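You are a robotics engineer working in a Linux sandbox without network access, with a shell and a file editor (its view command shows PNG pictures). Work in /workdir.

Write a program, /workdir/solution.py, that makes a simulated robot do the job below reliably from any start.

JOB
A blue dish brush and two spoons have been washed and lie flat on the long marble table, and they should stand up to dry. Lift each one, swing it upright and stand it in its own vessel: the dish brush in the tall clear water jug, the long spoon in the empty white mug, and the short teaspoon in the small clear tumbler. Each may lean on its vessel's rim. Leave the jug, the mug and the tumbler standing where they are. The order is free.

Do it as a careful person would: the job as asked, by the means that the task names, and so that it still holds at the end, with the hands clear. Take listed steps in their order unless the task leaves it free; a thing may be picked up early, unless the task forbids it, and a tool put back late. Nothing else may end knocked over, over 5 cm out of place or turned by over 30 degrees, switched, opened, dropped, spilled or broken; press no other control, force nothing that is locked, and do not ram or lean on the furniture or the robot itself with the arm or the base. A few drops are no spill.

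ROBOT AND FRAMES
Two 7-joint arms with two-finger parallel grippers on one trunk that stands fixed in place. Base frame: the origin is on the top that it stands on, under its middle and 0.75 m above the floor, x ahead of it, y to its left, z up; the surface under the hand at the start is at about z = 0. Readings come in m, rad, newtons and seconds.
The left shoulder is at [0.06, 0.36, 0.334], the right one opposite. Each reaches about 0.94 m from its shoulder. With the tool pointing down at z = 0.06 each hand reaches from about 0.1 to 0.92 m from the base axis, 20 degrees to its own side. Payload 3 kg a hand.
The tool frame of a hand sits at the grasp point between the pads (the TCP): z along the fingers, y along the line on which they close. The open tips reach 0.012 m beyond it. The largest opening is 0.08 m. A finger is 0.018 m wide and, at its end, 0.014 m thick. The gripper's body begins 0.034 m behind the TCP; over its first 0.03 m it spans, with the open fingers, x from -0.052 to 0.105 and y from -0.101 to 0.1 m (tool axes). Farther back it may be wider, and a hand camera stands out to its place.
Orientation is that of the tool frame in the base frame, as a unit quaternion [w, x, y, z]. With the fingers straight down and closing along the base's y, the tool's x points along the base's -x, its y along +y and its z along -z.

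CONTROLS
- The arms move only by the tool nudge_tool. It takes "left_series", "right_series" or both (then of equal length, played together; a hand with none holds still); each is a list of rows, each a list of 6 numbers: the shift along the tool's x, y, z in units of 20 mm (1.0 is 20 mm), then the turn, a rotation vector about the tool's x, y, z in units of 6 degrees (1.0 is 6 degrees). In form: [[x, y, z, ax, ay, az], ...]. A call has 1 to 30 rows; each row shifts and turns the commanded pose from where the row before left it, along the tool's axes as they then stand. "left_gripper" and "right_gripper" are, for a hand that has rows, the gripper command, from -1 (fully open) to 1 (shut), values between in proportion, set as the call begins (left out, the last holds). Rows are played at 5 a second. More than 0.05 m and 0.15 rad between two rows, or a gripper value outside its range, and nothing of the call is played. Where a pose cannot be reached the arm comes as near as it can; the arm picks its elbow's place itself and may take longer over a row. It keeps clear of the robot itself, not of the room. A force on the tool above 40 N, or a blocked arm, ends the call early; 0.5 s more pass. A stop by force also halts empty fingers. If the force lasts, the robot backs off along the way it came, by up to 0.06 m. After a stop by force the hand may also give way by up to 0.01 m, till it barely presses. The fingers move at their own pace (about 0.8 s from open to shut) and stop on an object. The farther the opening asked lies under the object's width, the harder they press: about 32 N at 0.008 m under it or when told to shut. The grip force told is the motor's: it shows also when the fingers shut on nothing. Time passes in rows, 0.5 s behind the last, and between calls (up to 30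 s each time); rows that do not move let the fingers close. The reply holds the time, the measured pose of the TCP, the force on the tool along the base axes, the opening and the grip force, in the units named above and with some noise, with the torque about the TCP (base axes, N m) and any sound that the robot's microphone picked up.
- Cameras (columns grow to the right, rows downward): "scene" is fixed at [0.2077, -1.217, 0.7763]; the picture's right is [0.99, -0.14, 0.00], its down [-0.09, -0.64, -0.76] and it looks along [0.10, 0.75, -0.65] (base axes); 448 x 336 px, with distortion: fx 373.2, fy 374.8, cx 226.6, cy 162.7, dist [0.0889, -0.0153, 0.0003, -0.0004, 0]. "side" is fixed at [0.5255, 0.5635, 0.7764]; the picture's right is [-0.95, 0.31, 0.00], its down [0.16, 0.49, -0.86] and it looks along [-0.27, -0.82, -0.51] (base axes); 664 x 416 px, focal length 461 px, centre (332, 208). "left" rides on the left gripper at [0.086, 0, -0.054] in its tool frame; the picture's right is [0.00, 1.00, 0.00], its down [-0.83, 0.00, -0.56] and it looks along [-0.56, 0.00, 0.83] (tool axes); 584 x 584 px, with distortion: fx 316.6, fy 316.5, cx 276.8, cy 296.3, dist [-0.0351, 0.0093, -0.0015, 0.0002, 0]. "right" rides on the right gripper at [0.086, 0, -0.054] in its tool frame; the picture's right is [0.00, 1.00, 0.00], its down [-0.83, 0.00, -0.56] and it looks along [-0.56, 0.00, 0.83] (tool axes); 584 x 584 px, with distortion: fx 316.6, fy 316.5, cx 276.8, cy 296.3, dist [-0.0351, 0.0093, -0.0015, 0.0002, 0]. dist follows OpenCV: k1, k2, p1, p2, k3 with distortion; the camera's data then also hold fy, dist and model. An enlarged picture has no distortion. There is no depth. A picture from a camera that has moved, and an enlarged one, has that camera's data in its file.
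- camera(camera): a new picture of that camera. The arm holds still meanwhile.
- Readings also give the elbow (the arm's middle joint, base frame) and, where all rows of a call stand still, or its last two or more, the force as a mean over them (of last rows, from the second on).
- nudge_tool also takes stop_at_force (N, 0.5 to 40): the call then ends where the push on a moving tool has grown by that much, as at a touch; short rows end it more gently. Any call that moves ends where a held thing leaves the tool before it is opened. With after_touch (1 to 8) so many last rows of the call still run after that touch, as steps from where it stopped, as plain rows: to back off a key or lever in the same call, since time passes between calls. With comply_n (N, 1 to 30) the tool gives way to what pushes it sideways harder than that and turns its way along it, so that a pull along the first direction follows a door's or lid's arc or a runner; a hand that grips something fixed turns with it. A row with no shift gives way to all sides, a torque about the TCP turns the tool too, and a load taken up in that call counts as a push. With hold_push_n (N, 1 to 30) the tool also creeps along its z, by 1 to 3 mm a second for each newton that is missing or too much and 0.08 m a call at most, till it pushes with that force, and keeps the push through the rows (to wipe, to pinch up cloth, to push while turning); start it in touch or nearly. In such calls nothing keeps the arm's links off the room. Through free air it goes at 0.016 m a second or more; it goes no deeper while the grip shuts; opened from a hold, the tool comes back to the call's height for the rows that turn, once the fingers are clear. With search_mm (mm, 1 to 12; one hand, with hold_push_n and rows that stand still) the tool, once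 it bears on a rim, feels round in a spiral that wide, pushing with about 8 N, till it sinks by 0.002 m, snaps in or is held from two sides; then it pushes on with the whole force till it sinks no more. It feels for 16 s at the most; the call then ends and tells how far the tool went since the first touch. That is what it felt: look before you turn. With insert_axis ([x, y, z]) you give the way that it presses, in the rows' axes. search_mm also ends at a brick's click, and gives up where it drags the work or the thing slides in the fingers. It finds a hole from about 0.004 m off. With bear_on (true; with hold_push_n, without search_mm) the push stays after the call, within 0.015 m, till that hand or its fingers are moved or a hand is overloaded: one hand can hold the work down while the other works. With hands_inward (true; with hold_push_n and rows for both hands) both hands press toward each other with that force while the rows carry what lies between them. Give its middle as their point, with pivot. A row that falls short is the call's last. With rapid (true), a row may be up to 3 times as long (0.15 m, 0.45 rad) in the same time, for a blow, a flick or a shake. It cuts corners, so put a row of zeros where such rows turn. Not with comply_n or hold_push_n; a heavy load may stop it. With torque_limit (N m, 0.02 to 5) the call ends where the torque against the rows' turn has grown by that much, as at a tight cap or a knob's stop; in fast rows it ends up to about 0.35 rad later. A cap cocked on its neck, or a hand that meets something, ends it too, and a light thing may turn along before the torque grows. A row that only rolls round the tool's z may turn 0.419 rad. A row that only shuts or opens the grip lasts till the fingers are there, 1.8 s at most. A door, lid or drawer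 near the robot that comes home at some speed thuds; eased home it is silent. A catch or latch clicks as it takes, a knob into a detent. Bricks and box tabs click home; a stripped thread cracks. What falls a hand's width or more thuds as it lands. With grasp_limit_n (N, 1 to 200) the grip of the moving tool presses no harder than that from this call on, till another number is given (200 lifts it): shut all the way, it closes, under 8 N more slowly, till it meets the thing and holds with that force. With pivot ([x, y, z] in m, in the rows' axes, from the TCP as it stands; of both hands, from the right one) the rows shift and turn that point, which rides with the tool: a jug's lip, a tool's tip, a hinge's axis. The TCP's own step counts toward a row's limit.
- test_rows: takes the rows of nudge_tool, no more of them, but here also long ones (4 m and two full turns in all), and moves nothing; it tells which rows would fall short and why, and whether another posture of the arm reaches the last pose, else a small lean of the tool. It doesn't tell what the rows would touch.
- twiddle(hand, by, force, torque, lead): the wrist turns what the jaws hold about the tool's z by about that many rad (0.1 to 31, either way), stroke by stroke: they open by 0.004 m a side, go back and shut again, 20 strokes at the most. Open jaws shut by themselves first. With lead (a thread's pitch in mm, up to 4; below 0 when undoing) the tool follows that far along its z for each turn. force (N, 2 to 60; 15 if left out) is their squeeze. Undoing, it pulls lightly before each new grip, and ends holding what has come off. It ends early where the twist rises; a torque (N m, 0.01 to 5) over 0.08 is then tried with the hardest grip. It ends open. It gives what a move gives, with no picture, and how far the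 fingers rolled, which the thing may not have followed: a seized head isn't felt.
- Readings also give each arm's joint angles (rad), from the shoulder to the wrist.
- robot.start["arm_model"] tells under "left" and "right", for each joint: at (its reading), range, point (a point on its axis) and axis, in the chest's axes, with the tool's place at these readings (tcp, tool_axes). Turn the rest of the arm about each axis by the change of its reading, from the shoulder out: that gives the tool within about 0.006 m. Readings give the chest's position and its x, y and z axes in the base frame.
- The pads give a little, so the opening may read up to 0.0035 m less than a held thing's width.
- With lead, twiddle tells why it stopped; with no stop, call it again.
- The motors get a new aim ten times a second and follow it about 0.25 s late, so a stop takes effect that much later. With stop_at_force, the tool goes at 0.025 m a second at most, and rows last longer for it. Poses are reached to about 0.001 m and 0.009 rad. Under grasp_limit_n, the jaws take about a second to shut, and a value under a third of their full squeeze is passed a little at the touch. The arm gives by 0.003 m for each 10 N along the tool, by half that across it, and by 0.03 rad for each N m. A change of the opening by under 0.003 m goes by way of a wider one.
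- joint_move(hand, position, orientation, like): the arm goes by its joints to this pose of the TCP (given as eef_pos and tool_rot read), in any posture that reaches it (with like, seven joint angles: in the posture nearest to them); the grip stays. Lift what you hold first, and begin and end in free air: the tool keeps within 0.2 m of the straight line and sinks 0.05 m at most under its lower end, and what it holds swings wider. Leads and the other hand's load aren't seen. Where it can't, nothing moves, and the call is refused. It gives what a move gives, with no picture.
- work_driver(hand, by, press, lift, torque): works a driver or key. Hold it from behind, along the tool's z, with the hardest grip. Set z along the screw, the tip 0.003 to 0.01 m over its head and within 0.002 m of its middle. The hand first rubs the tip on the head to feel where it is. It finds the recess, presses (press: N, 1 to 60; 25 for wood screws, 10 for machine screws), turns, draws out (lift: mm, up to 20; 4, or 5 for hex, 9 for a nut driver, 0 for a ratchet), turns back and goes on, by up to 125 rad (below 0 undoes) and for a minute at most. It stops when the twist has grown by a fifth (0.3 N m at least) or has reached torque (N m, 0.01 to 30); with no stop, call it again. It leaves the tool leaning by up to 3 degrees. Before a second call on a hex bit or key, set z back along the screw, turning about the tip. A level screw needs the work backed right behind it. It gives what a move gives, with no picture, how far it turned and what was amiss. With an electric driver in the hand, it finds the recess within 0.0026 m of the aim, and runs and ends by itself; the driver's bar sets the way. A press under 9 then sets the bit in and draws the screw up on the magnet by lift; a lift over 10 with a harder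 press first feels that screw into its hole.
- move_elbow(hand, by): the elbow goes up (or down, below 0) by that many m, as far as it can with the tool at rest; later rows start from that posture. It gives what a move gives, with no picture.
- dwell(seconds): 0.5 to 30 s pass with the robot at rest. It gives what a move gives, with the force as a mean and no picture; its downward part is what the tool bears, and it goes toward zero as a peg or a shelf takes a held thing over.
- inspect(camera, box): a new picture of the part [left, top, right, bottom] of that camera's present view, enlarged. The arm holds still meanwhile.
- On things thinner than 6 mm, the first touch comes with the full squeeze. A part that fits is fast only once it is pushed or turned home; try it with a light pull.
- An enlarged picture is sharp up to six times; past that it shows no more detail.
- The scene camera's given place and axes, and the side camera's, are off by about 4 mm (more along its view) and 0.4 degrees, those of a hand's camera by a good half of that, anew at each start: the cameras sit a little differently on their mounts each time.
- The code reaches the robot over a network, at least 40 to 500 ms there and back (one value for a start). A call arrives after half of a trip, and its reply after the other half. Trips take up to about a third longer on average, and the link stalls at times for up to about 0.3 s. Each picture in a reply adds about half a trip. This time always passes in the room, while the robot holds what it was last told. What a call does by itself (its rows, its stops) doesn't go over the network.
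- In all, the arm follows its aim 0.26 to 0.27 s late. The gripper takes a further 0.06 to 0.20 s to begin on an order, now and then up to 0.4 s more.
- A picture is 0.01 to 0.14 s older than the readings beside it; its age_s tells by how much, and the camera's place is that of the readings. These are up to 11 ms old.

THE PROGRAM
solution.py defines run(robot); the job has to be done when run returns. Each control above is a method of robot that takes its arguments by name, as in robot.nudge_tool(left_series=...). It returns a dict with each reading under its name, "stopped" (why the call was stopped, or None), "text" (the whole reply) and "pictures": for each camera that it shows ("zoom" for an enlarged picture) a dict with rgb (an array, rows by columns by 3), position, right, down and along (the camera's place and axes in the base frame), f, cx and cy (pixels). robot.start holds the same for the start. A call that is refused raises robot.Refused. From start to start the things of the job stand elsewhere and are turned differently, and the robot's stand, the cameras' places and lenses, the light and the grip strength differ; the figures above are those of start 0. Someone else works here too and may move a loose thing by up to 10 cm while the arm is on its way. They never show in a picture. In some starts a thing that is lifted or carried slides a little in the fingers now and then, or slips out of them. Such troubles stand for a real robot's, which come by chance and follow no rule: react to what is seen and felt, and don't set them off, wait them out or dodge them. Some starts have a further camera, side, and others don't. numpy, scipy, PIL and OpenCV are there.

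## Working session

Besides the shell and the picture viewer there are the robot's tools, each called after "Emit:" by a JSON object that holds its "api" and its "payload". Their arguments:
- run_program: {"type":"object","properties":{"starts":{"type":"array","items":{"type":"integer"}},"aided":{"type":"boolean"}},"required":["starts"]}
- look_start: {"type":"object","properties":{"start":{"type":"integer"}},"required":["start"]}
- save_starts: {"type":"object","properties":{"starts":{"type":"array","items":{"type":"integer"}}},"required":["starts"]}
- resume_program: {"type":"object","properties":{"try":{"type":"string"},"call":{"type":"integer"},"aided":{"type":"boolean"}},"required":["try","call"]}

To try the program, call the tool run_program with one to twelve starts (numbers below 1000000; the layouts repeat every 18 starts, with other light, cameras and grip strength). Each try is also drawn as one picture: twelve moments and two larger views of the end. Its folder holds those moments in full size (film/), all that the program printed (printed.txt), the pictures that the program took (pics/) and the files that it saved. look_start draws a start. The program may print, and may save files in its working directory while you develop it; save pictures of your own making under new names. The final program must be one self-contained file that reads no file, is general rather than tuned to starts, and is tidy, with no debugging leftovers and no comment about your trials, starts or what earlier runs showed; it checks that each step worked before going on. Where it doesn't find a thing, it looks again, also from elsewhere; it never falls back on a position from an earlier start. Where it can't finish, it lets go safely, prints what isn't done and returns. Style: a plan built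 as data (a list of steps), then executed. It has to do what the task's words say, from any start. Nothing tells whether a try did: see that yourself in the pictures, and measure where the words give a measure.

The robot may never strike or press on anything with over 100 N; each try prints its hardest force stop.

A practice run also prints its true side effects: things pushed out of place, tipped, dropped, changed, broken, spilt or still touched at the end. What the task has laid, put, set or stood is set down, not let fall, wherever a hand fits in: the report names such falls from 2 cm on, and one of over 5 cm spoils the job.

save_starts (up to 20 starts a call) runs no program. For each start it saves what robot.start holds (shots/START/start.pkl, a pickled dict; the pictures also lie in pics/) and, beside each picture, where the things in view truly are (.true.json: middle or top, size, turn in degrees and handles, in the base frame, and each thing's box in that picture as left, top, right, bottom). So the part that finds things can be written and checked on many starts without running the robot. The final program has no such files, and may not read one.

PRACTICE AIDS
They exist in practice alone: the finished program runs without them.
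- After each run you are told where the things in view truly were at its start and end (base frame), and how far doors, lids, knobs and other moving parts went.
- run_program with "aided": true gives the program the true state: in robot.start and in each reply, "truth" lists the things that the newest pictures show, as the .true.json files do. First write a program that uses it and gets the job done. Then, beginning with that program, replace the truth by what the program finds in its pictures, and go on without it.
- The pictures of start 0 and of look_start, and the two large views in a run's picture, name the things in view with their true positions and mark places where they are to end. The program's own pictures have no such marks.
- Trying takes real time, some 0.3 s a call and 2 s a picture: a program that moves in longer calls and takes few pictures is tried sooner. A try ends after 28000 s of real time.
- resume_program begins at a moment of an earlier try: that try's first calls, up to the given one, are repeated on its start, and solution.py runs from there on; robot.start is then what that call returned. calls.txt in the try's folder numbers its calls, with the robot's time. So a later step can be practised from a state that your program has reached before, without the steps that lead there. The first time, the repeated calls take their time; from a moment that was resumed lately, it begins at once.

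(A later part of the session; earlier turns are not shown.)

```bash
cd /workdir; cat src/plan.py src/rig.py
```

```text
# ---------------------------------------------------------------- grasps and placings
# A pose is a rotation matrix and a position; a hold is the tool's pose in a utensil's frame.
# back: from the handle's end; tilt: of the fingers toward the bowl; side: 1 with the camera toward the bowl;
# skew: the turn that the closing fingers take out.
Grasp = namedtuple('Grasp', 'cost back tilt side skew')
# How a utensil sits between the pads: the pivot, in the tool's frame, lies this far back from the handle's end;
# pitch is its angle to the fingers, roll its turn about itself, skew its angle to the pads.
Seat = namedtuple('Seat', 'back pitch roll skew pivot')
Way = namedtuple('Way', 'cost first last poses index')
HOVER, OVER_RIM, SKIM = 0.05, 0.03, 0.005
WIDE_OPEN = 0.08


def compose(first, second):
    return first[0] @ second[0], first[1] + first[0] @ second[1]


def inverse(pose):
    return pose[0].T, -pose[0].T @ pose[1]


def shifted(pose, by):
    return pose[0], pose[1] + by


def apart(first, second):
    return np.linalg.norm(first[1] - second[1]) + 0.04 * np.linalg.norm(first[0] - second[0])


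def lying(spot):
    return turned(UP, spot.yaw), spot.centre


def grasp_hold(name, grasp):
    """The pads well down round the handle, as far as the table lets them."""
    sin, cos = np.sin(grasp.tilt), np.cos(grasp.tilt)
    rot = np.array([[grasp.side * cos, 0, sin], [0, -grasp.side, 0], [grasp.side * sin, 0, -cos]])
    point = section(name, grasp.back)[0]
    above = max(0.0006 + 0.012 * cos + 0.009 * abs(sin) - point[2], -0.006)
    return compose((turned(UP, grasp.skew), point), (rot, above * UP))


def settled(grasp):
    return grasp._replace(skew=0.0)


def seat_of(name, grasp):
    rot, pos = inverse(grasp_hold(name, settled(grasp)))
    return Seat(grasp.back, grasp.side * (np.pi / 2 - grasp.tilt), np.pi * (grasp.side < 0), 0.0, pos + rot @ section(name, grasp.back)[0])


def seated(name, seat):
    """A utensil's pose in the tool's frame."""
    rot = turned([0, 1, 0], seat.pitch) @ [[0, 0, 1], [0, -1, 0], [1, 0, 0]] @ turned(UP, seat.skew) @ turned([1, 0, 0], seat.roll)
    return rot, seat.pivot - dot(rot, section(name, seat.back)[0][..., None, :])


def seat_hold(name, seat):
    return inverse(seated(name, seat))


def balanced(name, back):
    return 0.35 < back / length_of(name) < 0.65


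def load_of(name, seat):
    """Balls in the tool's frame that fill a held utensil, also if it should sag."""
    points, wide, thick = sections(name, 10)
    holds = [seat_hold(name, seat._replace(pitch=share * seat.pitch)) for share in ([1] if balanced(name, seat.back) else [1, 0.5, 0])]
    return np.vstack([np.c_[(points - pos) @ rot, np.max([wide, thick], 0, initial=0.008)] for rot, pos in holds])


def lift_height(name):
    return 0.7 * length_of(name) + 0.02


def lifting_grasps(name):
    """Slanting fingers near the handle's end, which leave the hand outside the vessel; square to it, so as not to roll it."""
    return sorted(Grasp(0.6 * rank + abs(45 - tilt) / 6, back, np.radians(tilt), 1, 0.0)
                  for rank, back in enumerate(UTENSILS[name].grips) for tilt in (45, 50, 39))


def over_utensil(name, grasp):
    """Whether the gripper's body stays clear of the utensil that it grips."""
    (rot, pos), body, (points, wide, thick) = grasp_hold(name, grasp), BALLS[BALLS[:, 0] == 7], sections(name, 16)
    return (cross_distance(body[:, 1:4] @ rot.T + pos, points) - body[:, 4:] - np.maximum(wide, thick)).min() > 0.005


@cache
def shifting_grasps(name):
    """Grasps anywhere on a utensil's handle, the plain ones cheapest."""
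    grasps = [Grasp(abs(tilt) / 40 + abs(skew) / 12 + 4 * abs(share - 0.43), share * length_of(name), side * np.radians(tilt), side, np.radians(skew))
              for share, tilt, side, skew in product((0.06, 0.13, 0.2, 0.3, 0.4, 0.48, 0.56), (0, 10, 20, 33, 45, 50, -10, -20), (1, -1), (0, -12, 12, -24, 24))]
    return [grasp for grasp in grasps if over_utensil(name, grasp)]


def pressing(name, spot, rot, backs):
    """The tool's places at which, turned in these ways, one tip of its open fingers rests on a lying utensil so far from the handle's end."""
    corners = np.array([(x, side * y, 0.012) for x in (-0.009, 0.009) for side in (-1, 1) for y in (0.04, 0.054)]) @ np.swapaxes(rot, 1, 2)
    points, wide, thick = section(name, backs)
    hollow = (wide > 2 * thick) & (points[:, 0] > 0)
    return spot.centre + (points + np.outer(thick * ~hollow, UP)) @ lying(spot)[0].T - corners[np.arange(len(rot)), corners[..., 2].argmin(1)]


def pressings(space, name, spot, rng):
    """Tool poses that set a fingertip on a lying utensil: drawn at random, then turned bit by bit to where the arm has most room."""
    def room(q):
        gaps = np.minimum(space.gap(np.nan_to_num(q), CLOSE), 0.015)
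        return np.nan_to_num(np.minimum(gaps, 0.1 * (slack(q) - 0.14)), nan=-1)

    rot = Rotation.random(80000, rng).as_matrix()
    rot = rot[rot[:, 2, 2] < -0.45]
    backs = rng.choice([0.045, 0.1, 0.16, 0.25, 0.78, 0.84, 0.92], len(rot)) * length_of(name)
    pos = pressing(name, spot, rot, backs)
    best = np.argsort(-np.minimum(space.hand_gap(rot, pos, CLOSE), 0.015))[:1000]
    q = postures(space.arm, rot[best], pos[best], rng.choice(ROLLS, (len(best), 8))).reshape(-1, 7)
    q, backs = q[slack(q) > 0], np.repeat(backs[best], 32)[slack(q) > 0]
    best = np.argsort(-room(q))[:60]
    q, backs = q[best], backs[best]
    for spread in np.geomspace(0.08, 0.02, 7):
        tries = (q[:, None] + np.vstack([np.zeros(7), rng.normal(0, spread, (19, 7))])).reshape(-1, 7)
        rot = link_frames(space.arm, tries)[0][:, 7]
        tries = follow(space.arm, tries, rot, pressing(name, spot, rot, np.repeat(backs, 20)))
        q = tries.reshape(-1, 20, 7)[np.arange(len(q)), (room(tries) - (rot[:, 2, 2] > -0.42)).reshape(-1, 20).argmax(1)]
    return [tool_pose(space.arm, posture) for posture in q[room(q) > 0]]


def drag_path(pose, move):
    """In from above the far end, down on the utensil, along the table and up again."""
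    slant = unit(move) + UP
    return [shifted(pose, by) for by in (move + HOVER * UP, 0.025 * slant, 0.005 * slant, 0, move / 2, move, move + HOVER * UP)]


def stack(paths):
    return (np.array([[pose[k] for pose in path] for path in paths]) for k in (0, 1))


def room_along(space, paths, margin):
    """For each path of tool poses, the least gap round the hand."""
    rot, pos = stack(paths)
    return space.hand_gap(rot.reshape(-1, 3, 3), pos.reshape(-1, 3), margin).reshape(len(paths), -1).min(1)


def clear_ways(space, options, margin, start=None, most=20):
    """The cheapest ways for the arm to take the tool along one of these paths, each given with its cost; best first."""
    if not options:
        return []
    paths, costs = [option[0] for option in options], np.array([option[1] for option in options])
    (rot, pos), room = stack(paths), room_along(space, paths, margin)
    costs = costs + 100 * np.maximum(0.012 - room, 0)
    index = np.array([i for i in np.argsort(costs) if room[i] > 0][:300], int)
    if start is None:
        track, index = postures(space.arm, rot[index, 0], pos[index, 0], ROLLS).reshape(-1, 1, 7), np.repeat(index, 4 * len(ROLLS))
    else:
        track = np.tile(start, (len(index), 1, 1))
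    for k in range(1, pos.shape[1] + 1):
        keep = slack(track[:, -1]) > (0.16 if k == 1 and start is None else 0.1)
        track, index = track[keep], index[keep]
        if k < pos.shape[1]:
            track = np.concatenate([track, follow(space.arm, track[:, -1], rot[index, k], pos[index, k])[:, None]], 1)
    strides = np.linalg.norm(np.diff(pos, axis=1), axis=-1) + 0.1 * np.linalg.norm(np.diff(rot, axis=1), axis=(-1, -2)) + 0.01
    strain = (np.abs(np.diff(track, axis=1)).max(-1) / strides[index]).max(1, initial=0)
    cost = costs[index] + 0.15 * strain + 3 * np.maximum(0.45 - slack(track).min(1), 0)
    cost += 0.4 * np.linalg.norm(track[:, 0] - (space.q if start is None else start), axis=1)
    for q in space.shunned:
        cost += 3 * np.exp(-np.linalg.norm(track[:, 0] - q, axis=1) / 0.25) + 2 * np.exp(-np.linalg.norm(track[:, 0] - q, axis=1) / 1.5)
    order, ways = np.array([i for i in np.argsort(cost) if strain[i] < 14], int), {}
    for _ in range(40):
        part, order = order[:80], order[80:]
        gap = np.full(len(part), np.inf)
        for k in range(pos.shape[1])[::-1]:
            gap[gap > 0] = np.minimum(gap[gap > 0], space.gap(track[part[gap > 0], k], margin))
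        cost[part] += 50 * np.maximum(np.minimum(room[index[part]], 0.02) - gap, 0)
        for i in sorted(part[gap > 0], key=lambda i: cost[i]):
            ways.setdefault(index[i], Way(cost[i], track[i, 0], track[i, -1], paths[index[i]], index[i]))
        order = order[~np.isin(index[order], list(ways))]
        if len(ways) >= most or not len(order):
            break
    return sorted(ways.values(), key=lambda way: way.cost)


def descents(space, name, spot, grasps, height):
    """Paths from this height to the grasps for which the hand has room, straight down if they can be, each with its cost and grasp."""
    poses = [compose(lying(spot), grasp_hold(name, grasp)) for grasp in grasps]
    roomy = sorted(np.flatnonzero(room_along(space, [[pose] for pose in poses], CLOSE) > 0), key=lambda i: grasps[i].cost)
    found = []
    for i in roomy[:200]:
        point, _, thick = section(name, grasps[i].back)
        drop, facing = (max(point[2] + thick, 0.018) + 0.002) * UP, np.arctan2(poses[i][0][1, 1], poses[i][0][0, 1])
        hovers = [HOVER * (UP + slant) for slant in (0 * UP, *heading(facing + np.arange(8) * np.pi / 4))]
        paths = [[shifted(poses[i], by) for by in (hover + (height - HOVER) * UP, hover + (height - HOVER) / 2 * UP, hover,
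                                                   (hover + drop) / 2, drop, 0)] for hover in hovers]
        room = np.minimum(room_along(space, paths, CLOSE), 0.012)
        best = np.argmax(room + 0.002 * (np.arange(len(room)) == 0) * (room > 0))
        found.append((paths[best], grasps[i].cost + 0.5 * (best > 0), grasps[i]))
    return found


def plumb_path(name, grasp, spot, height):
    """Straight down from this height to a grasp on a utensil that lies at this spot."""
    pose = compose(lying(spot), grasp_hold(name, settled(grasp)))
    return [shifted(pose, share * height * UP) for share in (1, 0.6, 0.3, 0)]


def skim_path(start, hold, spot):
    """From a grasp, low over the table to where the utensil lies at this spot, and up from there."""
    end = compose(lying(spot), hold)
    line = [shifted(compose(pose, hold), SKIM * UP) for pose in blend(compose(start, inverse(hold)), lying(spot), 8)]
    return [start, *line, end, shifted(end, 0.6 * HOVER * UP), shifted(end, 1.2 * HOVER * UP)]


def leanings(name, vessel, toward):
    """A utensil's poses on the middle of the vessel's floor, from upright to leaning that way close to the rim."""
    skin, rot, tip = skin_of(name), turned([0, 1, 0], np.pi / 2), vessel.floor * UP
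    poses = [(rot, tip - rot @ (skin.max(0) * [1, 0, 0.5]))]
    for angle in np.radians(np.arange(1, 22)):
        swing = turned(heading(toward + np.pi / 2), angle)
        pose = compose((swing, tip - swing @ tip), poses[0])
        places = skin @ pose[0].T + pose[1]
        if np.linalg.norm(places[places[:, 2] < vessel.top, :2], axis=1).max() > vessel.inner - 0.006:
            break
        poses.append(pose)
    return poses


def stances(name, vessel, centre, bounds):
    """Ways of standing a utensil so that its handle keeps off the walls: its poses going in and when left, with their costs."""
    for toward, cost in ((0, 0), (180, 0), (60, 1), (-60, 1), (120, 1), (-120, 1)):
        poses = leanings(name, vessel, np.radians(toward))
        for yaw in np.radians(np.arange(0, 360, 12)):
            upright, slanting, leaning = (compose((turned(UP, yaw), 0 * UP), poses[k]) for k in (0, len(poses) // 2, -1))
            end = centre + leaning[1] + leaning[0] @ section(name, 0)[0]
            if np.minimum(end - bounds[0], bounds[1] - end)[:2].min() > 0.05:
                yield from (((upright, leaning), cost), ((upright, slanting), cost + 0.7), ((slanting, slanting), cost + 1.4))


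def placing_path(hold, vessel, stance, centre):
    """From where the camera sees the rim to over it, down to the floor, over to the rim, and back off the handle."""
    going, leaning = (shifted(compose(pose, hold), centre) for pose in stance)
    rise, back = (vessel.top - vessel.floor + OVER_RIM) * UP, 0.06 * -leaning[0][:, 2] + 0.02 * UP
    nod = max(np.arctan2(-going[0][2, 0], -going[0][2, 2]) - np.radians(12), 0)
    peek = going[0] @ turned([0, 1, 0], nod), going[1] + rise
    return [peek, *(shifted(going, share * rise) for share in (1, 0.4, 0)), *(shifted(leaning, share * back) for share in (0, 0.5, 1))]




# ---------------------------------------------------------------- driving the arms
CAMERA_PLACE = np.array([0.086, 0, -0.054])
CAMERA_AXES = np.array([[0, 1, 0], [-0.8275, 0, -0.5613], [-0.5613, 0, 0.8275]]).T
ROLLS = np.linspace(LOW[6] + 0.12, HIGH[6] - 0.12, 32)
TRAVEL, CLOSE = 0.03, 0.006
UP = np.array([0., 0, 1])


class Setback(Exception):
    """A step did not work as planned; it may be tried anew."""


class NoRoom(Setback):
    """A step has to wait till other things are out of the way."""


def heading(yaw):
    return np.stack([np.cos(yaw), np.sin(yaw), np.zeros_like(yaw)], -1)


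def ring(radius, count):
    return radius * heading(np.arange(count) * 2 * np.pi / count)


def turned(axis, angle):
    return Rotation.from_rotvec(np.asarray(axis) * np.asarray(angle)[..., None]).as_matrix()


def camera_pose(eye, target, down):
    """The tool pose that puts the hand camera at eye, looking at target, with the picture's down toward down."""
    along = unit(np.subtract(target, eye))
    down = unit(down - dot(down, along)[..., None] * along)
    rot = np.stack([np.cross(down, along), down, along], -1) @ CAMERA_AXES.T
    return rot, eye - rot @ CAMERA_PLACE


def blend(first, second, count):
    """So many poses on the straight way from the first pose to the second, which is the last of them."""
    share = np.arange(1, count + 1)[:, None] / count
    swing = Rotation.from_matrix(first[0].T @ second[0]).as_rotvec()
    return list(zip(first[0] @ Rotation.from_rotvec(share * swing).as_matrix(), first[1] + share * (second[1] - first[1])))


def slack(q):
    return np.minimum(q - LOW, HIGH - q).min(-1)


class Rig:
    """The robot with its latest readings."""

    def __init__(self, robot):
        self.robot, self.start, self.state = robot, robot.start, robot.start
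        self.aim = {arm: self.pose(arm) for arm in OTHER}
        self.rng = np.random.default_rng(0)

    def q(self, arm):
        return np.array(self.state[arm + '_joint angles'])

    def pose(self, arm):
        rot = Rotation.from_quat(np.roll(self.state[arm + '_tool_rot'], -1)).as_matrix()
        return rot, np.array(self.state[arm + '_eef_pos'])

    def width(self, arm):
        return self.state[arm + '_grip_width']

    def picture(self, camera):
        return self.robot.camera(camera=camera)['pictures'][camera]

    def rows(self, arm, poses):
        rows, (rot, pos) = [], self.aim[arm]
        for next_rot, next_pos in poses:
            swing = Rotation.from_matrix(rot.T @ next_rot).as_rotvec()
            rows.append(np.r_[rot.T @ (next_pos - pos) / 0.02, swing / np.radians(6)].tolist())
            rot, pos = next_rot, next_pos
        return rows

    def steps(self, arm, corners, step):
        poses, last = [], self.aim[arm]
        for corner in corners:
            swing = Rotation.from_matrix(last[0].T @ corner[0]).magnitude()
            poses += blend(last, corner, int(max(np.linalg.norm(corner[1] - last[1]) / step, swing / 0.08)) + 1)
            last = corner
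        return poses

    def reaches(self, arm, corners):
        """Whether the tool can go through these poses and back again."""
        poses = self.steps(arm, [*corners, *corners[-2::-1], self.aim[arm]], 0.04)
        reply = self.robot.test_rows(**{arm + '_series': self.rows(arm, poses[:30])})
        return 'fall short' not in reply['text']

    def slide(self, arm, corners, step=0.02, **options):
        """Moves the tool in straight lines through these poses; tells why it stopped early, if it did."""
        poses = self.steps(arm, corners, step)
        for first in range(0, len(poses), 30):
            part = poses[first:first + 30]
            self.state = self.robot.nudge_tool(**{arm + '_series': self.rows(arm, part)}, **options)
            self.aim[arm] = self.pose(arm) if self.state['stopped'] else part[-1]
            if self.state['stopped'] or np.linalg.norm(self.pose(arm)[1] - part[-1][1]) > 0.01:
                return self.state['stopped'] or 'it fell short'
        return None

    def grip(self, arm, width, squeeze=200):
        orders = {arm + '_series': [[0] * 6] * 3, arm + '_gripper': float(np.clip(1 - width / 0.04, -1, 1))}
        self.state = self.robot.nudge_tool(**orders, grasp_limit_n=squeeze)
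        if self.state['stopped']:
            self.aim[arm] = self.pose(arm)

    def hop(self, arm, q):
        """Moves the arm by its joints; tells why it stopped early, if it did."""
        rot, pos = tool_pose(arm, q)
        orientation = np.roll(Rotation.from_matrix(rot).as_quat(), 1)
        try:
            self.state = self.robot.joint_move(hand=arm, position=pos.tolist(), orientation=orientation.tolist(), like=q.tolist())
        except self.robot.Refused:
            return self.slide(arm, [(rot, pos)], 0.03) if self.reaches(arm, [(rot, pos)]) else 'it found no way'
        self.aim[arm] = self.pose(arm) if self.state['stopped'] else (rot, pos)
        return self.state['stopped']

    def travel(self, space, goal, check):
        """Takes the arm to these joint angles in short hops, with a check after each, planning anew where it strays."""
        arm = space.arm
        for _ in range(6):
            paths = (space.route(self.q(arm), goal, *demand, self.rng) for demand in ((TRAVEL, 0), (TRAVEL, 0.06), (TRAVEL / 2, 0.15)))
            path = next(filter(None, paths), None)
            if path is None:
                raise Setback(f'there is no clear way for the {arm} arm')
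            hops = [q for a, b in zip(path, path[1:]) for q in np.linspace(a, b, int(np.abs(a - b).max() / 0.45) + 2)[1:]]
            for q in hops:
                check(self.hop(arm, q))
                if np.abs(np.subtract(*ball_places(arm, [q, self.q(arm)], BALLS[BALLS[:, 0] >= 2]))).max() > 0.03:
                    break
            if q is hops[-1] and space.gap(self.q(arm)[None], 0)[0] > min(space.gap(goal[None], 0)[0] - 0.005, 0):
                return
        raise Setback(f'the {arm} arm does not keep to its way')
```

```bash
cd /workdir; cat src/kin.py src/body.py
```

```text
from collections import Counter, namedtuple
from functools import cache, partial, reduce
from itertools import product

import cv2
import numpy as np
from scipy.optimize import least_squares
from scipy.sparse import csr_matrix
from scipy.sparse.csgraph import connected_components, dijkstra
from scipy.spatial.transform import Rotation

# ---------------------------------------------------------------- kinematics
# The right arm is modelled; the left one is its mirror image.
SHOULDER = np.array([0.06, -0.36, 0.334])
MIRROR = {'left': np.array([1., -1, 1]), 'right': np.ones(3)}
UPPER, FORE, CRANK, WRIST, HAND = 0.316, 0.384, 0.0825, 0.088, 0.207
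LINKS = [(0, 0, 0), (0, 0, -1), (0, UPPER, 1), (CRANK, 0, 1), (-CRANK, FORE, -1), (0, 0, 1), (WRIST, 0, 1)]
SIGN = np.array([1, 1, 1, -1, 1, -1, 1.])
ZERO = np.array([0, 0, 0, 0, 0, np.pi, 0])
LOW = np.array([-2.862, -1.727, -2.862, 0.105, -2.862, -0.575, -3.647])
HIGH = np.array([2.862, 1.727, 2.862, 3.036, 2.862, 3.124, 2.076])


def unit(v):
    v = np.asarray(v, float)
    return v / (np.linalg.norm(v, axis=-1, keepdims=True) + 1e-12)


def dot(a, b):
    return np.einsum('...i,...i', a, b)


def link_frames(arm, q):
    """Axes (n, 8, 3, 3) and origins (n, 8, 3) of the seven links and the tool."""
    angle = np.atleast_2d(q) * SIGN + ZERO
    n = len(angle)
    x, y, z = (np.tile(e, (n, 1)) for e in np.eye(3))
    p = np.tile(SHOULDER, (n, 1))
    axes, origins = np.empty((n, 8, 3, 3)), np.empty((n, 8, 3))
    for i, (a, d, twist) in enumerate(LINKS):
        if twist:
            y, z = twist * z, -twist * y
        p = p + a * x + d * z
        c, s = np.cos(angle[:, i:i + 1]), np.sin(angle[:, i:i + 1])
        x, y = c * x + s * y, c * y - s * x
        axes[:, i], origins[:, i] = np.stack([x, y, z], -1), p
    axes[:, 7], origins[:, 7] = np.stack([-x, -y, z], -1) * MIRROR[arm], p + HAND * z
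    return axes * MIRROR[arm][:, None], origins * MIRROR[arm]


def tool_pose(arm, q):
    axes, origins = link_frames(arm, q)
    return axes[0, 7], origins[0, 7]


def postures(arm, rot, pos, rolls):
    """Joint angles (n, m, 4, 7) for n tool poses and m last-joint angles; NaN where there are none."""
    rot = np.reshape(rot, (-1, 1, 1, 3, 3)) * np.outer(MIRROR[arm], MIRROR[arm])
    pos = np.reshape(pos, (-1, 1, 1, 3)) * MIRROR[arm]
    rolls = np.broadcast_to(rolls, (len(rot), np.shape(rolls)[-1]))[:, :, None]
    q7 = rolls
    c7, s7 = np.cos(q7)[..., None], np.sin(q7)[..., None]
    x7, y7, z7 = -rot[..., 0], -rot[..., 1], rot[..., 2]
    x6, z6 = c7 * x7 - s7 * y7, s7 * x7 + c7 * y7
    reach = pos - HAND * z7 - WRIST * x6 - SHOULDER
    upper, fore = np.hypot(UPPER, CRANK), np.hypot(FORE, CRANK)
    with np.errstate(invalid='ignore', divide='ignore'):
        inner = np.arccos((upper ** 2 + fore ** 2 - dot(reach, reach)) / (2 * upper * fore))
        q4 = inner + np.arctan2(UPPER, CRANK) + np.arctan2(FORE, CRANK) - 2 * np.pi
        c4, s4 = np.cos(q4), np.sin(q4)
        along, across = FORE + UPPER * c4 - CRANK * s4, CRANK * c4 + UPPER * s4 - CRANK
        u, v = dot(reach, x6), -dot(reach, z7)
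        q6 = np.arctan2(u, v) + np.array([1, 1, -1, -1]) * np.arccos(along / np.hypot(u, v))
        c6, s6 = np.cos(q6)[..., None], np.sin(q6)[..., None]
        z5, x5 = s6 * x6 - c6 * z7, c6 * x6 + s6 * z7
        x4 = (reach - along[..., None] * z5) / across[..., None]
        z4 = np.cross(x4, z5)
        q5 = np.arctan2(-dot(x5, z4), dot(x5, x4))
        x3, z3 = c4[..., None] * x4 - s4[..., None] * z5, s4[..., None] * x4 + c4[..., None] * z5
        flip = np.array([1, -1, 1, -1])
        q1 = np.arctan2(flip * z3[..., 1], flip * z3[..., 0])
        q2 = flip * np.arccos(np.clip(z3[..., 2], -1, 1))
        z2 = np.stack([-np.sin(q1), np.cos(q1), 0 * q1], -1)
        q3 = np.arctan2(dot(x3, z2), dot(x3, np.cross(z2, z3)))
        q = (np.stack(np.broadcast_arrays(q1, q2, q3, q4, q5, q6, q7), -1) - ZERO) * SIGN
        middle = (LOW + HIGH) / 2
        q = (q - middle + np.pi) % (2 * np.pi) - np.pi + middle
        q[~((q >= LOW) & (q <= HIGH)).all(-1)] = np.nan
    return q


def follow(arm, q, rot, pos):
    """The postures nearest to q (n, 7) that have these n tool poses; NaN where there is none nearby."""
    for _ in range(5):
        axes, origins = link_frames(arm, q)
        spin = axes[:, :7, :, 2] * SIGN[:, None] * MIRROR[arm][1]
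        effect = np.concatenate([np.cross(spin, origins[:, 7:] - origins[:, :7]), 0.3 * spin], -1)
        miss = np.c_[pos - origins[:, 7], 0.15 * np.cross(axes[:, 7], rot, axis=1).sum(-1)]
        q = q + (effect @ np.linalg.solve(np.swapaxes(effect, 1, 2) @ effect + 1e-4 * np.eye(6), miss[..., None]))[..., 0]
    return np.where(np.abs(miss).max(-1, keepdims=True) < 0.001, q, np.nan)




# ---------------------------------------------------------------- the robot's body and the room
def beads(link, start, end, radius, count=2):
    return [(link, *p, radius) for p in np.linspace(start, end, count)]


# Balls that fill the links and the hand: link, place in its frame, radius.
BALLS = np.array(
    beads(0, (0, -0.03, 0), (0, -0.075, 0), 0.058) + beads(0, (0, -0.04, -0.06), (0, -0.01, -0.11), 0.058)
    + beads(1, (0, 0, 0.03), (0, 0, 0.075), 0.058) + beads(1, (0, -0.06, 0.04), (0, -0.12, 0.005), 0.058)
    + beads(1, (0, -0.17, 0), (0, -0.22, 0), 0.06) + beads(2, (0.01, 0.005, -0.06), (0.05, 0.035, -0.03), 0.056)
    + beads(2, (0.0825, 0.02, 0), (0.0825, 0.06, 0), 0.057) + beads(3, (0, 0, 0.02), (0, 0, 0.06), 0.057)
    + beads(3, (-0.04, 0.03, 0.035), (-0.08, 0.065, 0), 0.057) + beads(4, (0, 0, -0.27), (0, 0.005, -0.22), 0.058)
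    + beads(4, (0, 0.04, -0.185), (0, 0.04, -0.185), 0.05, 1) + beads(4, (0, 0.075, -0.145), (0, 0.09, -0.055), 0.036, 4)
    + beads(4, (0, 0.035, 0), (0, 0.08, 0), 0.054) + beads(5, (0, 0, 0.005), (0.045, 0, 0.005), 0.053)
    + beads(5, (0.088, 0.04, 0), (0.088, -0.012, 0), 0.05) + beads(6, (0, 0, 0.06), (0, 0, 0.085), 0.048)
    + beads(6, (-0.015, -0.04, 0.08), (-0.013, -0.072, 0.086), 0.025)
    + beads(6, (0.015, -0.04, 0.08), (0.013, -0.072, 0.086), 0.025)
    + beads(7, (0, -0.082, -0.052), (0, 0.082, -0.052), 0.022, 9) + beads(7, (0, -0.075, -0.08), (0, 0.075, -0.08), 0.028, 7)
    + beads(7, (0, -0.068, -0.1), (0, 0.068, -0.1), 0.03, 5)
    + beads(7, (-0.035, -0.015, -0.07), (-0.035, 0.015, -0.07), 0.022)
    + beads(7, (-0.035, -0.015, -0.1), (-0.035, 0.015, -0.1), 0.022)
    + beads(7, (0.035, 0, -0.1), (0.07, 0, -0.075), 0.013, 3) + beads(7, (0.089, 0, -0.061), (0.089, 0, -0.061), 0.02, 1))
# Rods (one end, the other, radius): the mast with its foot and head.
MAST = [((0.007, 0, 0), (-0.163, 0, 0.81), 0.019), ((-0.163, 0, 0.81), (-0.163, 0, 1.1), 0.05),
        ((-0.1, 0, 0.088), (0.06, 0, 0.088), 0.03), ((0, 0, -0.1), (0, 0, 0.015), 0.045)]
MAST_LEAN = 0.21
# The drums that make up an arm's foot: x, y on either side, radius, bottom and top.
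FOOT = np.array([(0.065, 0.3536, 0.087, 0.036, 0.17), (-0.0106, 0.3584, 0.087, 0.036, 0.111)])
SWAY = np.array([1, 1.2, 0.9, 1, 0.6, 0.6, 0.35])  # how much each joint moves the arm
OTHER = {'left': 'right', 'right': 'left'}


def finger_balls(width):
    return np.array([ball for side in (-1, 1) for ball in
                     beads(7, (0, side * (width / 2 + 0.007), 0.001), (0, side * (width / 2 + 0.015), -0.025), 0.0105, 3)])


def ball_places(arm, q, balls):
    axes, origins = link_frames(arm, q)
    link = balls[:, 0].astype(int)
    return sum(axes[..., k][:, link] * balls[:, k + 1, None] for k in range(3)) + origins[:, link]


def rod_distance(points, start, end):
    span, offset = np.subtract(end, start), points - start
    share = np.clip(offset @ span / (span @ span + 1e-12), 0, 1)
    return np.sqrt(np.maximum(dot(offset, offset) - share * (2 * offset @ span - share * (span @ span)), 0))


def cross_distance(first, second):
    square = dot(first, first)[..., None] + dot(second, second)[..., None, :] - 2 * first @ np.swapaxes(second, -1, -2)
    return np.sqrt(np.maximum(square, 0))


def block(centre, top, radius=0.0, half=(0.0, 0.0), yaw=0.0, hole=-1.0):
    """An upright solid on the table: a rectangle, grown by a radius, with a round hole if need be."""
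    return np.array([centre[0], centre[1], top, radius, half[0], half[1], yaw, hole])


def edge_distance(out, over):
    """From a solid, for points that are so far out of its side and beyond its end; below zero inside."""
    return np.sqrt(np.maximum(out, 0) ** 2 + np.maximum(over, 0) ** 2) + np.minimum(np.maximum(out, over), 0)


def block_distance(points, solid):
    x, y, top, radius, half_x, half_y, yaw, hole = solid
    dx, dy = points[..., 0] - x, points[..., 1] - y
    along = np.maximum(np.abs(dx * np.cos(yaw) + dy * np.sin(yaw)) - half_x, 0)
    across = np.maximum(np.abs(dy * np.cos(yaw) - dx * np.sin(yaw)) - half_y, 0)
    far, over = np.sqrt(along ** 2 + across ** 2), points[..., 2] - top
    return edge_distance(np.maximum(far - radius, hole - far), over)


def foot_distance(points):
    x, y, z = np.moveaxis(points, -1, 0)
    return np.min([edge_distance(np.hypot(x - middle, np.abs(y) - side) - radius, np.maximum(bottom - z, z - top))
                   for middle, side, radius, bottom, top in FOOT], 0)


class Space:
    """Where one arm, with what it holds, may be. All gaps are in metres beyond the margin that is kept."""

    def __init__(self, arm, q, other_q, table, solids, width, load, shunned):
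        self.arm, self.q, self.table, self.solids, self.shunned = arm, q, table, solids, shunned
        parts = [BALLS, finger_balls(width)] + ([] if load is None else [np.c_[np.full(len(load), 7), load]])
        self.balls = np.vstack(parts)
        self.link, self.radius = self.balls[:, 0], self.balls[:, 4]
        self.tips = np.arange(len(self.balls)) >= len(BALLS)
        self.load = np.arange(len(self.balls)) >= len(BALLS) + len(parts[1])
        self.other = ball_places(OTHER[arm], other_q, BALLS)[0]

    def fixed_gaps(self, places, which, margin):
        """Gaps of some of the balls to each of the things that stand still."""
        radius, link = self.radius[which], self.link[which]
        near = margin + np.where(link == 7, 0, np.where(link >= 5, 0.008, 0.02))
        low, high = self.table.bounds
        yield (np.minimum(places - low, high - places)[..., :2].min(-1) - np.maximum(near, 0.015) - radius).min(-1)
        yield (high[2] - places[..., 2] - radius).min(-1)
        yield (places[..., 2] - np.where(self.tips[which], 3 * margin - 0.04, 2 * near - margin - 0.004) - radius).min(-1)
        low, high = places.min((0, 1), initial=9), places.max((0, 1), initial=-9)
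        for solid in self.solids:
            close = block_distance((low + high) / 2, solid) < np.linalg.norm(high - low) / 2 + 0.1
            yield (block_distance(places, solid) - near - radius).min(-1) if close else np.ones(len(places))
        for start, end, thick in MAST:
            yield (rod_distance(places, start, end) - thick - near - radius + 0.004 * (link == 7)).min(-1)
        yield (foot_distance(places) - near - radius - np.where(self.tips[which], 0.005, 0.002) + (link < 2)).min(-1)

    def hand_gap(self, rot, pos, margin):
        which = self.link == 7
        return reduce(np.minimum, self.fixed_gaps(self.balls[which, 1:4] @ np.swapaxes(rot, 1, 2) + pos[:, None], which, margin))

    def gaps(self, places, margin):
        """Gaps of the arm, and apart from those of its load, to each thing and to the robot itself."""
        gaps = [gap for which in ((self.link >= 1) & ~self.load, self.load) if which.any() for gap in self.fixed_gaps(places[:, which], which, margin)]
        for first, second, keep in ((self.link <= 1, self.link >= 5, 0.03), ((self.link >= 2) & (self.link <= 4), self.link == 7, 0.012)):
            apart = cross_distance(places[:, first], places[:, second]) - self.radius[first, None] - self.radius[second]
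            gaps.append(apart.min((1, 2)) - keep)
        gaps.append((cross_distance(places, self.other) - self.radius[:, None] - BALLS[:, 4]).min((1, 2)) - 0.035)
        x, y, z = places[:, self.link <= 5].T
        before_mast, own_side = self.table.facing * (x + MAST_LEAN * z), -MIRROR[self.arm][1] * y
        return np.stack([*gaps, np.maximum(before_mast, own_side).min(0) + 0.02], -1)

    def gap(self, q, margin):
        return self.gaps(ball_places(self.arm, q, self.balls), margin).min(-1)

    def crowding(self, q):
        """How much the arm lacks of a wide berth in this posture."""
        return np.nan_to_num(np.maximum(-self.gaps(ball_places(self.arm, q, self.balls), 0.04), 0) ** 2, nan=1).sum()

    def care(self, places, ceiling):
        """What is wished for: a wide berth round the vessels, which may have been moved; a load low and over open table."""
        solids = np.array(self.solids)
        wishes = [(block_distance(places, solid + block((0, 0), 0, 0.09)) - self.radius).min(-1) - 0.02 for solid in solids[solids[:, 4:6].max(1) == 0]]
        if self.load.any():
            middle, hand = places[:, self.load].mean(1), places[:, self.tips & ~self.load].mean(1)
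            wishes += [block_distance(middle * [1, 1, 0], solid) - 0.06 for solid in solids[solids[:, 4:6].min(1) > 0]]
            wishes += [hand[:, 2] - middle[:, 2] + 0.02, ceiling - places[:, self.load, 2].min(1), self.table.inset(middle) - 0.1]
        return np.reshape(wishes, (-1, len(places))).T

    def route(self, start, goal, margin, leeway, rng):
        """Joint-space corners from start to goal, or None. What is asked of the way shrinks toward an end that lacks it."""
        ends = np.array([start, goal])
        at_ends = ball_places(self.arm, ends, self.balls)
        ceiling = at_ends[:, self.load, 2].min(1, initial=1).max() + 0.07

        def gaps(places):
            return np.c_[self.gaps(places, margin), self.care(places, ceiling) + leeway]

        lack = np.minimum(gaps(at_ends) - 0.004, 0)

        def free(q):
            places = ball_places(self.arm, q, self.balls)
            closeness = np.clip(1.25 - np.linalg.norm(places[:, None] - at_ends, axis=-1).max(-1, keepdims=True) / (0.1 + 3 * np.abs(lack)), 0, 1)
            return (gaps(places) >= (lack * closeness).min(1)).all(1)

        def clear(a, b):
            line = np.linspace(a, b, int(np.abs(a - b).max() / 0.035) + 2)
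            return free(line[1::6]).all() and free(line).all()

        if clear(start, goal):
            return [start, goal]
        nodes, known = ends, {(0, 1): False}
        for spread in np.linspace(0.3, 1.2, 14):
            share = np.clip(rng.uniform(-0.25, 1.25, (400, 1)), 0, 1)
            new = start + share * (goal - start)
            if len(nodes) > 200:
                parts = connected_components(csr_matrix(length), directed=False)[1]
                crowding = (apart < 1.0).sum(1) * np.bincount(parts)[parts] ** 0.5
                new = nodes[rng.choice(len(nodes), 400, p=(1 / crowding) / (1 / crowding).sum())]
            new = np.clip(new + spread * rng.uniform(0.3, 1, (400, 1)) * rng.normal(size=(400, 7)), LOW + 0.16, HIGH - 0.16)
            nodes = np.vstack([nodes, new[free(new)][:120]])
            apart = cross_distance(nodes * SWAY, nodes * SWAY)
            length = np.where(apart <= np.sort(apart, axis=1)[:, :15].max(1, keepdims=True), 0.01 + apart + apart ** 2, 0)
            for _ in range(120):
                for (i, j), good in known.items():
                    length[i, j] = length[j, i] = good * apart[i, j]
                before = dijkstra(csr_matrix(length), directed=False, indices=1, return_predecessors=True)[1]
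                if before[0] < 0:
                    break
                chain = [0]
                while chain[-1] != 1:
                    chain.append(before[chain[-1]])
                for edge in zip(chain, chain[1:]):
                    if edge not in known:
                        known[edge] = known[edge[::-1]] = clear(*nodes[list(edge)])
                if all(known[edge] for edge in zip(chain, chain[1:])):
                    return shortened(list(nodes[chain]), clear, rng)
        return None


def shortened(path, clear, rng):
    """A joint-space path with its corners cut where that is clear."""
    for _ in range(40):
        (i, u), (j, v) = ((int(t), t % 1) for t in np.sort(rng.uniform(0, len(path) - 1, 2)))
        a, b = path[i] + u * (path[i + 1] - path[i]), path[j] + v * (path[j + 1] - path[j])
        if i < j and clear(a, b):
            path = path[:i + 1] + [a, b] + path[j + 1:]
    index = 0
    while index + 2 < len(path):
        if clear(path[index], path[index + 2]):
            del path[index + 1]
        else:
            index += 1
    return path
```

```bash
cd /workdir; cat p0.py q9.py ds.py nt.sh keep.sh v2.py; ls data | tail -30
```

```text
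import sys,time
from ds import *
globals().update(src('kin','cam','body','rig','things','plan','room','sight','shapes','eyes'))
def sights_of(S,why='survey'): return [Sight(s['picture'],s['camera'],s['state']) for s in S if why in s['why'] and 'look' in s['why']]
ALL=sorted(os.listdir('/workdir/data'))
def tspot(t):
    a=np.radians(t['yaw']); return Spot(np.array(t['centre'])*[1,1,0]-heading(a)*{'water jug':0.025,'mug':0.017}.get(t['name'],0),a)
def crop(v,pts,pad=12,size=320,lines=(),gain=True):
    p=v.project(pts); c=(p.min(0)+p.max(0))/2; h=np.ptp(p,axis=0).max()/2+pad; k=size/(2*h)
    M=np.array([[k,0,size/2-k*c[0]],[0,k,size/2-k*c[1]]])
    im=cv2.warpAffine(bright(v.rgb) if gain else v.rgb,M,(size,size),flags=cv2.INTER_CUBIC)
    for col,l in lines:
        for q in v.project(np.reshape(l,(-1,3)))@M[:,:2].T+M[:,2]: cv2.circle(im,tuple(np.round(q*16).astype(int).tolist()),14,col,-1,cv2.LINE_AA,4)
    return im
rng=np.random.default_rng(0)
def poses(x): return turned(UP,x[:,2]),np.c_[x[:,:2],0*x[:,0]]
def fit1(v,name,sp,spread=(0.003,0.003,0.03)):
    x=climb(lambda x:agreement(v,name,*poses(x))[0],np.r_[sp.centre[:2],sp.yaw],np.array(spread),rng,6,100)[0]
    return x,[a[0] for a in agreement(v,name,*poses(x[None]))]
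def corners(v,name,rot,pos): return edges_at(v,name,rot,pos)[0][0]
def spose(s):
    st=s['state']; a=s['camera']; return Rotation.from_quat(np.roll(st[a+'_tool_rot'],-1)).as_matrix(),np.array(st[a+'_eef_pos'])
def true_seat(name,t,pose,old):
    from scipy.optimize import least_squares
    R,p=pose; c=R.T@(t['centre']-p); h=R.T@(t['handles'][0]-p)
    cx,cz,hu,hz={'spoon':(-0.0014,0.009,-0.026,0.008),'teaspoon':(-0.001,0.007,-0.019,0.007),'dish brush':(0,0.02,-0.065,0.013)}[name]
    def miss(x):
        H=seated(name,Seat(x[0],x[1],0,0,old.pivot+[x[2],0,0])); return np.r_[H[1]+H[0]@[cx,0,cz]-c,H[1]+H[0]@[hu+cx,0,hz]-h,0.3*x[2]]
    x=least_squares(miss,[old.back,old.pitch,0]).x
    return Seat(x[0],x[1],0.,0.,old.pivot+[x[2],0,0])
from p0 import *
ims=[]
for d,ks in (('026_19',(88,85,15,14,12,39)),('024_19',(11,25,10,8)),('026_20',(20,9))):
    S=pickle.load(open(f'data/{d}/sights.pkl','rb'))
    def get(i):
        s=S[i]; s['picture']['rgb']=cv2.imread(f'data/{d}/s{i:03d}.png')[...,::-1].copy(); return Sight(s['picture'],s['camera'],s['state'])
    sv=[i for i,s in enumerate(S) if 'survey' in s['why'] and 'look' in s['why']]; t=S[sv[-1]]['truth']['teaspoon']; sp=tspot(t)
    V=[get(i) for i in sv]; print(d,sv,'true-spot match',match('teaspoon',V,sp,rng,5)[:2])
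    for i in ks:
        v=get(i); m=match('teaspoon',[v],sp,rng,5); f=find('teaspoon',[v],sp.centre[:2]-.03,sp.centre[:2]+.03,lambda p:np.ones(p.shape[:-1],bool),rng,None)
        print('  ',i,'%.2f'%np.linalg.norm(v.eye-sp.centre),'match %.2f %.2f'%m[:2],(1000*(m.spot.centre-sp.centre)).round(),'find %.2f %.2f'%f[:2],f.spot and ((1000*(f.spot.centre-sp.centre)).round(),round(np.degrees(f.spot.yaw-sp.yaw))%360,f.spot.lie))
        v.rgb=np.where(v.shown[...,None]>0,v.rgb,v.rgb*np.array([1,.75,.75])).astype(np.uint8)
        ims.append(crop(v,points_of('teaspoon',sp),pad=25,lines=[((0,255,0),corners(v,'teaspoon',*[x[None] for x in lying(m.spot)]))]))
show(grid(ims,4))
from tl import *
def load(d):
    S=pickle.load(open(f'/workdir/data/{d}/sights.pkl','rb'))
    for i,s in enumerate(S):
        s['picture']['rgb']=cv2.imread(f'/workdir/data/{d}/s{i:03d}.png')[...,::-1].copy(); s['id']=f'{d}:{i}'
    return S
def label(im,t):
    im=np.ascontiguousarray(im); cv2.putText(im,t,(4,22),0,0.7,(0,255,255),2); return im
def bright(im): return np.clip((im/np.percentile(im,99))**0.75*255,0,255).astype(np.uint8)
#!/bin/bash
# nt.sh RUN_startN ... : compact notes on one line; ALL=1 keeps good checks
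for d in "$@"; do echo "== $d $(tail -1 runs/$d/notes.txt | cut -d']' -f1)"; grep -vE '\] (--|table|place|width|floor)|REFUSED' runs/$d/notes.txt | sed -E 's/^\[([0-9]+\/[0-9]+) [^]]*\]/\1/; s/Spot.*//; s/dish //; s/water //; s/(\.[0-9]{2})[0-9]+/\1/g; s/stopped (in row [0-9]+ )?\((left|right) hand\): /\1/; s/; the commanded.*//; s/SETBACK/!!/; s/teaspoon/tsp/; s/ 0\./ ./g' | awk -v all=$ALL '{ if(!all && ($2=="recheck"||$2=="close"||$2=="guess") && $4>0.62 && $6=="e" && $7*$7+$8*$8<64 && ($3=="jug"&&$2!="close" || $9*$9<150)) next; if(!all && ($2=="recheck"||$2=="close"||$2=="guess") && $4>0.7 && $6=="at") next; print}' | cut -c1-${W:-90} | head -${N:-60} | tr '\n' '|'; echo; done
#!/bin/bash
# keep.sh RUN : copy saved pictures of all starts of a run
for d in /workdir/runs/$1_start*; do s=${d##*start}; mkdir -p /workdir/data/$1_$s; cp $d/s[0-9][0-9][0-9].png $d/sights.pkl /workdir/data/$1_$s/ 2>/dev/null; done
from p0 import *
# v2.py data i j ... : crops round the task's thing (or name=...) with truth dot
d=sys.argv[1]; S=load(d); ims=[]; name=None; full=False
for a in sys.argv[2:]:
    if a=='full': full=True; continue
    if not a.isdigit(): name=a.replace('_',' '); continue
    s=S[int(a)]; v=View(s['picture']); n=name or s['task']; t=s['truth'][n]
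    if full: ims.append(label(cv2.resize(bright(v.rgb),(420,420)),a)); continue
    ims.append(label(crop(v,np.array(t['centre'])+ring(0.55*(length_of(n) if n in UTENSILS else 0.2),8),10,320,[((255,0,0),t['centre'])]),a))
show(grid(ims,3 if full else 4))
028_46
028_51
028_54
028_70
029_112
029_113
029_114
029_116
030_108
030_111
030_115
030_117
030_118
030_119
030_120
030_121
031_122
031_123
031_124
031_125
031_130
031_131
031_132
031_134
032_145
032_146
032_163
032_164
032_181
032_182
```

```bash
cd /workdir; for s in 145 163 181 146 164 182; do echo == $s; grep -h -E "teaspoon|LOCATE|RECHECK|drag|touch|ENOUGH|SETBACK" data/032_$s/notes.txt | cut -c1-170 | head -40; done
```

```text
== 145
== 163
== 181
== 146
== 164
== 182grep: data/032_145/notes.txt: No such file or directory
grep: data/032_163/notes.txt: No such file or directory
grep: data/032_181/notes.txt: No such file or directory
grep: data/032_146/notes.txt: No such file or directory
grep: data/032_164/notes.txt: No such file or directory
grep: data/032_182/notes.txt: No such file or directory
```

```bash
cd /workdir; for s in 145 163 181 146 164 182; do echo == $s; grep -h -E "teaspoon|LOCATE|RECHECK|drag|touch|ENOUGH|SETBACK" runs/032_start$s/notes.txt | sed -E 's/^\[([0-9]+\/[0-9]+) [^]]*\]/\1/' | cut -c1-130 | head -40; done
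```

```text
== 145
60/17 guess teaspoon 0.682 5.0 e -97 238 -119
64/18 close teaspoon 0.625 1.475 e -95 238 -123
68/19 guess teaspoon 0.964 2.033 e 2 -2 -2
80/20 close teaspoon 0.916 0.541 e 0 1 -2
94/23 LOCATE True truth Spot(centre=array([ 0.054, -0.277,  0.   ]), yaw=np.float64(-3.07177948351002), lie=0)
94/23 drag right teaspoon 6.918 [ 0.17  -0.283  0.018] [-0.223 -0.799 -0.558] [0.028 0.028 0.   ]
106/24 recheck teaspoon 0.895 0.489 e 1 -0 -1
112/26 touch 0.001
119/27 guess teaspoon 0.893 0.889 e -0 1 -1
122/28 close teaspoon 0.601 1.088 e -1 1 1
125/29 guess teaspoon 0.897 2.544 e 0 -0 -1
129/30 close teaspoon 0.859 1.448 e -3 1 1
129/30 LOCATE True truth Spot(centre=array([ 0.082, -0.25 ,  0.   ]), yaw=np.float64(-3.07177948351002), lie=0)
129/30 shift left teaspoon (2.605, 0.008, 0.785, 1.0, 0.0) skim Spot(centre=array([ 0.117, -0.23 ,  0.   ]), yaw=np.float64(-3.071
129/30 ENOUGH Spot(centre=array([ 0.082, -0.25 ,  0.   ]), yaw=np.float64(-3.07177948351002), lie=0)
== 163
62/17 guess teaspoon 0.955 1.856 e 1 -4 -3
65/18 close teaspoon 0.788 0.409 e 1 3 -2
80/21 LOCATE True truth Spot(centre=array([ 0.054, -0.277,  0.   ]), yaw=np.float64(-3.07177948351002), lie=0)
80/21 drag left teaspoon 7.082 [ 0.17  -0.286  0.018] [-0.258 -0.789 -0.558] [0.028 0.028 0.   ]
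98/22 recheck teaspoon 0.532 0.644 e -2 -7 -6
104/24 touch 0.001
110/25 guess teaspoon 0.694 0.886 e 1 -3 1
115/26 close teaspoon 0.904 1.329 e -2 -1 -1
115/26 LOCATE True truth Spot(centre=array([ 0.081, -0.248,  0.   ]), yaw=np.float64(-3.07177948351002), lie=0)
115/26 shift left teaspoon (2.605, 0.008, 0.785, 1.0, 0.0) skim Spot(centre=array([ 0.116, -0.228,  0.   ]), yaw=np.float64(-3.071
115/26 ENOUGH Spot(centre=array([ 0.081, -0.248,  0.   ]), yaw=np.float64(-3.07177948351002), lie=0)
== 181
77/17 guess teaspoon 0.0 0.1 e -5 140 -160
83/18 guess teaspoon 0.628 3.22 e -334 -323 95
90/19 close teaspoon 0.679 1.5 e -335 -328 95
109/22 LOCATE False truth Spot(centre=array([ 0.054, -0.277,  0.   ]), yaw=np.float64(-3.07177948351002), lie=0)
109/22 drag left teaspoon 6.94 [ 0.171 -0.282  0.017] [-0.212 -0.791 -0.574] [0.028 0.028 0.   ]
130/23 recheck teaspoon 0.58 0.541 e -1 -4 -1
136/25 touch 0.001
142/26 guess teaspoon 0.855 0.842 e -8 -1 -1
145/27 close teaspoon 0.806 1.263 e -9 -2 -2
145/27 LOCATE True truth Spot(centre=array([ 0.082, -0.251,  0.   ]), yaw=np.float64(-3.07177948351002), lie=0)
145/27 shift left teaspoon (2.605, 0.008, 0.785, 1.0, 0.0) skim Spot(centre=array([ 0.117, -0.231,  0.   ]), yaw=np.float64(-3.071
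145/27 ENOUGH Spot(centre=array([ 0.082, -0.251,  0.   ]), yaw=np.float64(-3.07177948351002), lie=0)
== 146
71/15 guess teaspoon 0.75 1.009 e 8 24 -22
74/16 close teaspoon 0.925 0.437 e -0 -2 2
79/17 guess teaspoon 0.822 1.249 e 5 21 -21
83/18 close teaspoon 0.978 0.436 e 3 -10 14
102/21 LOCATE False truth Spot(centre=array([-0.066,  0.366,  0.   ]), yaw=np.float64(2.251474735072685), lie=0)
102/21 drag left teaspoon 8.083 [-0.143  0.412  0.046] [-0.17  -0.868 -0.466] [0.061 0.148 0.   ]
113/22 recheck teaspoon 0.803 0.411 e 6 -2 -4
120/24 touch -0.003
129/25 guess teaspoon 0.876 0.781 e 1 -0 2
133/26 close teaspoon 0.568 1.211 e 0 2 -2
137/27 guess teaspoon 0.736 1.743 e -76 247 152
140/28 close teaspoon 0.443 1.5 e -75 251 155
140/28 LOCATE False truth Spot(centre=array([-0.002,  0.512,  0.   ]), yaw=np.float64(2.234021442552742), lie=0)
140/28 shift left teaspoon (1.325, 0.067, -0.785, -1.0, 0.0) skim Spot(centre=array([0.058, 0.616, 0.   ]), yaw=np.float64(0.05235
140/28 ENOUGH Spot(centre=array([-0.002,  0.512,  0.   ]), yaw=np.float64(2.234021442552742), lie=0)
== 164
67/15 guess teaspoon 0.913 1.329 e 5 -17 20
73/16 close teaspoon 0.877 0.396 e 6 -18 18
83/19 LOCATE True truth Spot(centre=array([-0.066,  0.366,  0.   ]), yaw=np.float64(2.251474735072685), lie=0)
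83/19 drag left teaspoon 8.516 [-0.142  0.41   0.047] [-0.133 -0.877 -0.462] [0.061 0.148 0.   ]
94/20 recheck teaspoon 0.839 0.365 e 3 -6 -2
101/22 touch -0.003
110/23 guess teaspoon 0.539 0.761 e 324 134 13
113/24 guess teaspoon 0.535 0.545 e -413 592 -111
113/24 LOCATE False truth Spot(centre=array([-0.002,  0.516,  0.   ]), yaw=np.float64(2.2689280275926285), lie=0)
113/24 shift left teaspoon (1.325, 0.067, -0.785, -1.0, 0.0) skim Spot(centre=array([0.058, 0.62 , 0.   ]), yaw=np.float64(3.14159
113/24 ENOUGH Spot(centre=array([-0.002,  0.516,  0.   ]), yaw=np.float64(2.2689280275926285), lie=0)
== 182
51/15 guess teaspoon 0.806 1.083 e 2 8 -8
55/16 close teaspoon 0.538 0.312 e 0 7 -6
59/17 guess teaspoon 0.758 1.47 e 4 21 -20
65/18 close teaspoon 0.601 0.411 e 9 27 -27
84/21 LOCATE False truth Spot(centre=array([-0.066,  0.366,  0.   ]), yaw=np.float64(2.251474735072685), lie=0)
84/21 drag left teaspoon 7.367 [-0.06   0.444  0.024] [ 0.47  -0.74  -0.481] [0.   0.16 0.  ]
92/22 recheck teaspoon 0.746 0.385 e 2 -2 -2
98/24 touch 0.001
106/25 guess teaspoon 0.932 0.323 e 4 -7 7
108/26 close teaspoon 0.965 0.388 e -0 -8 5
108/26 LOCATE True truth Spot(centre=array([-0.065,  0.385,  0.   ]), yaw=np.float64(2.2689280275926285), lie=0)
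108/26 drag left teaspoon 7.043 [-0.059  0.457  0.029] [ 0.45  -0.722 -0.525] [0.   0.16 0.  ]
121/27 recheck teaspoon 0.766 0.395 e 5 0 -8
128/29 touch -0.003
136/30 guess teaspoon 0.779 0.855 e 1 -3 1
139/31 close teaspoon 0.918 1.222 e -3 4 0
139/31 LOCATE True truth Spot(centre=array([-0.065,  0.538,  0.   ]), yaw=np.float64(2.2863813201125716), lie=0)
139/31 shift left teaspoon (1.325, 0.067, -0.785, -1.0, 0.0) skim Spot(centre=array([0.073, 0.638, 0.   ]), yaw=np.float64(3.15904
139/31 ENOUGH Spot(centre=array([-0.065,  0.538,  0.   ]), yaw=np.float64(2.2863813201125716), lie=0)
```

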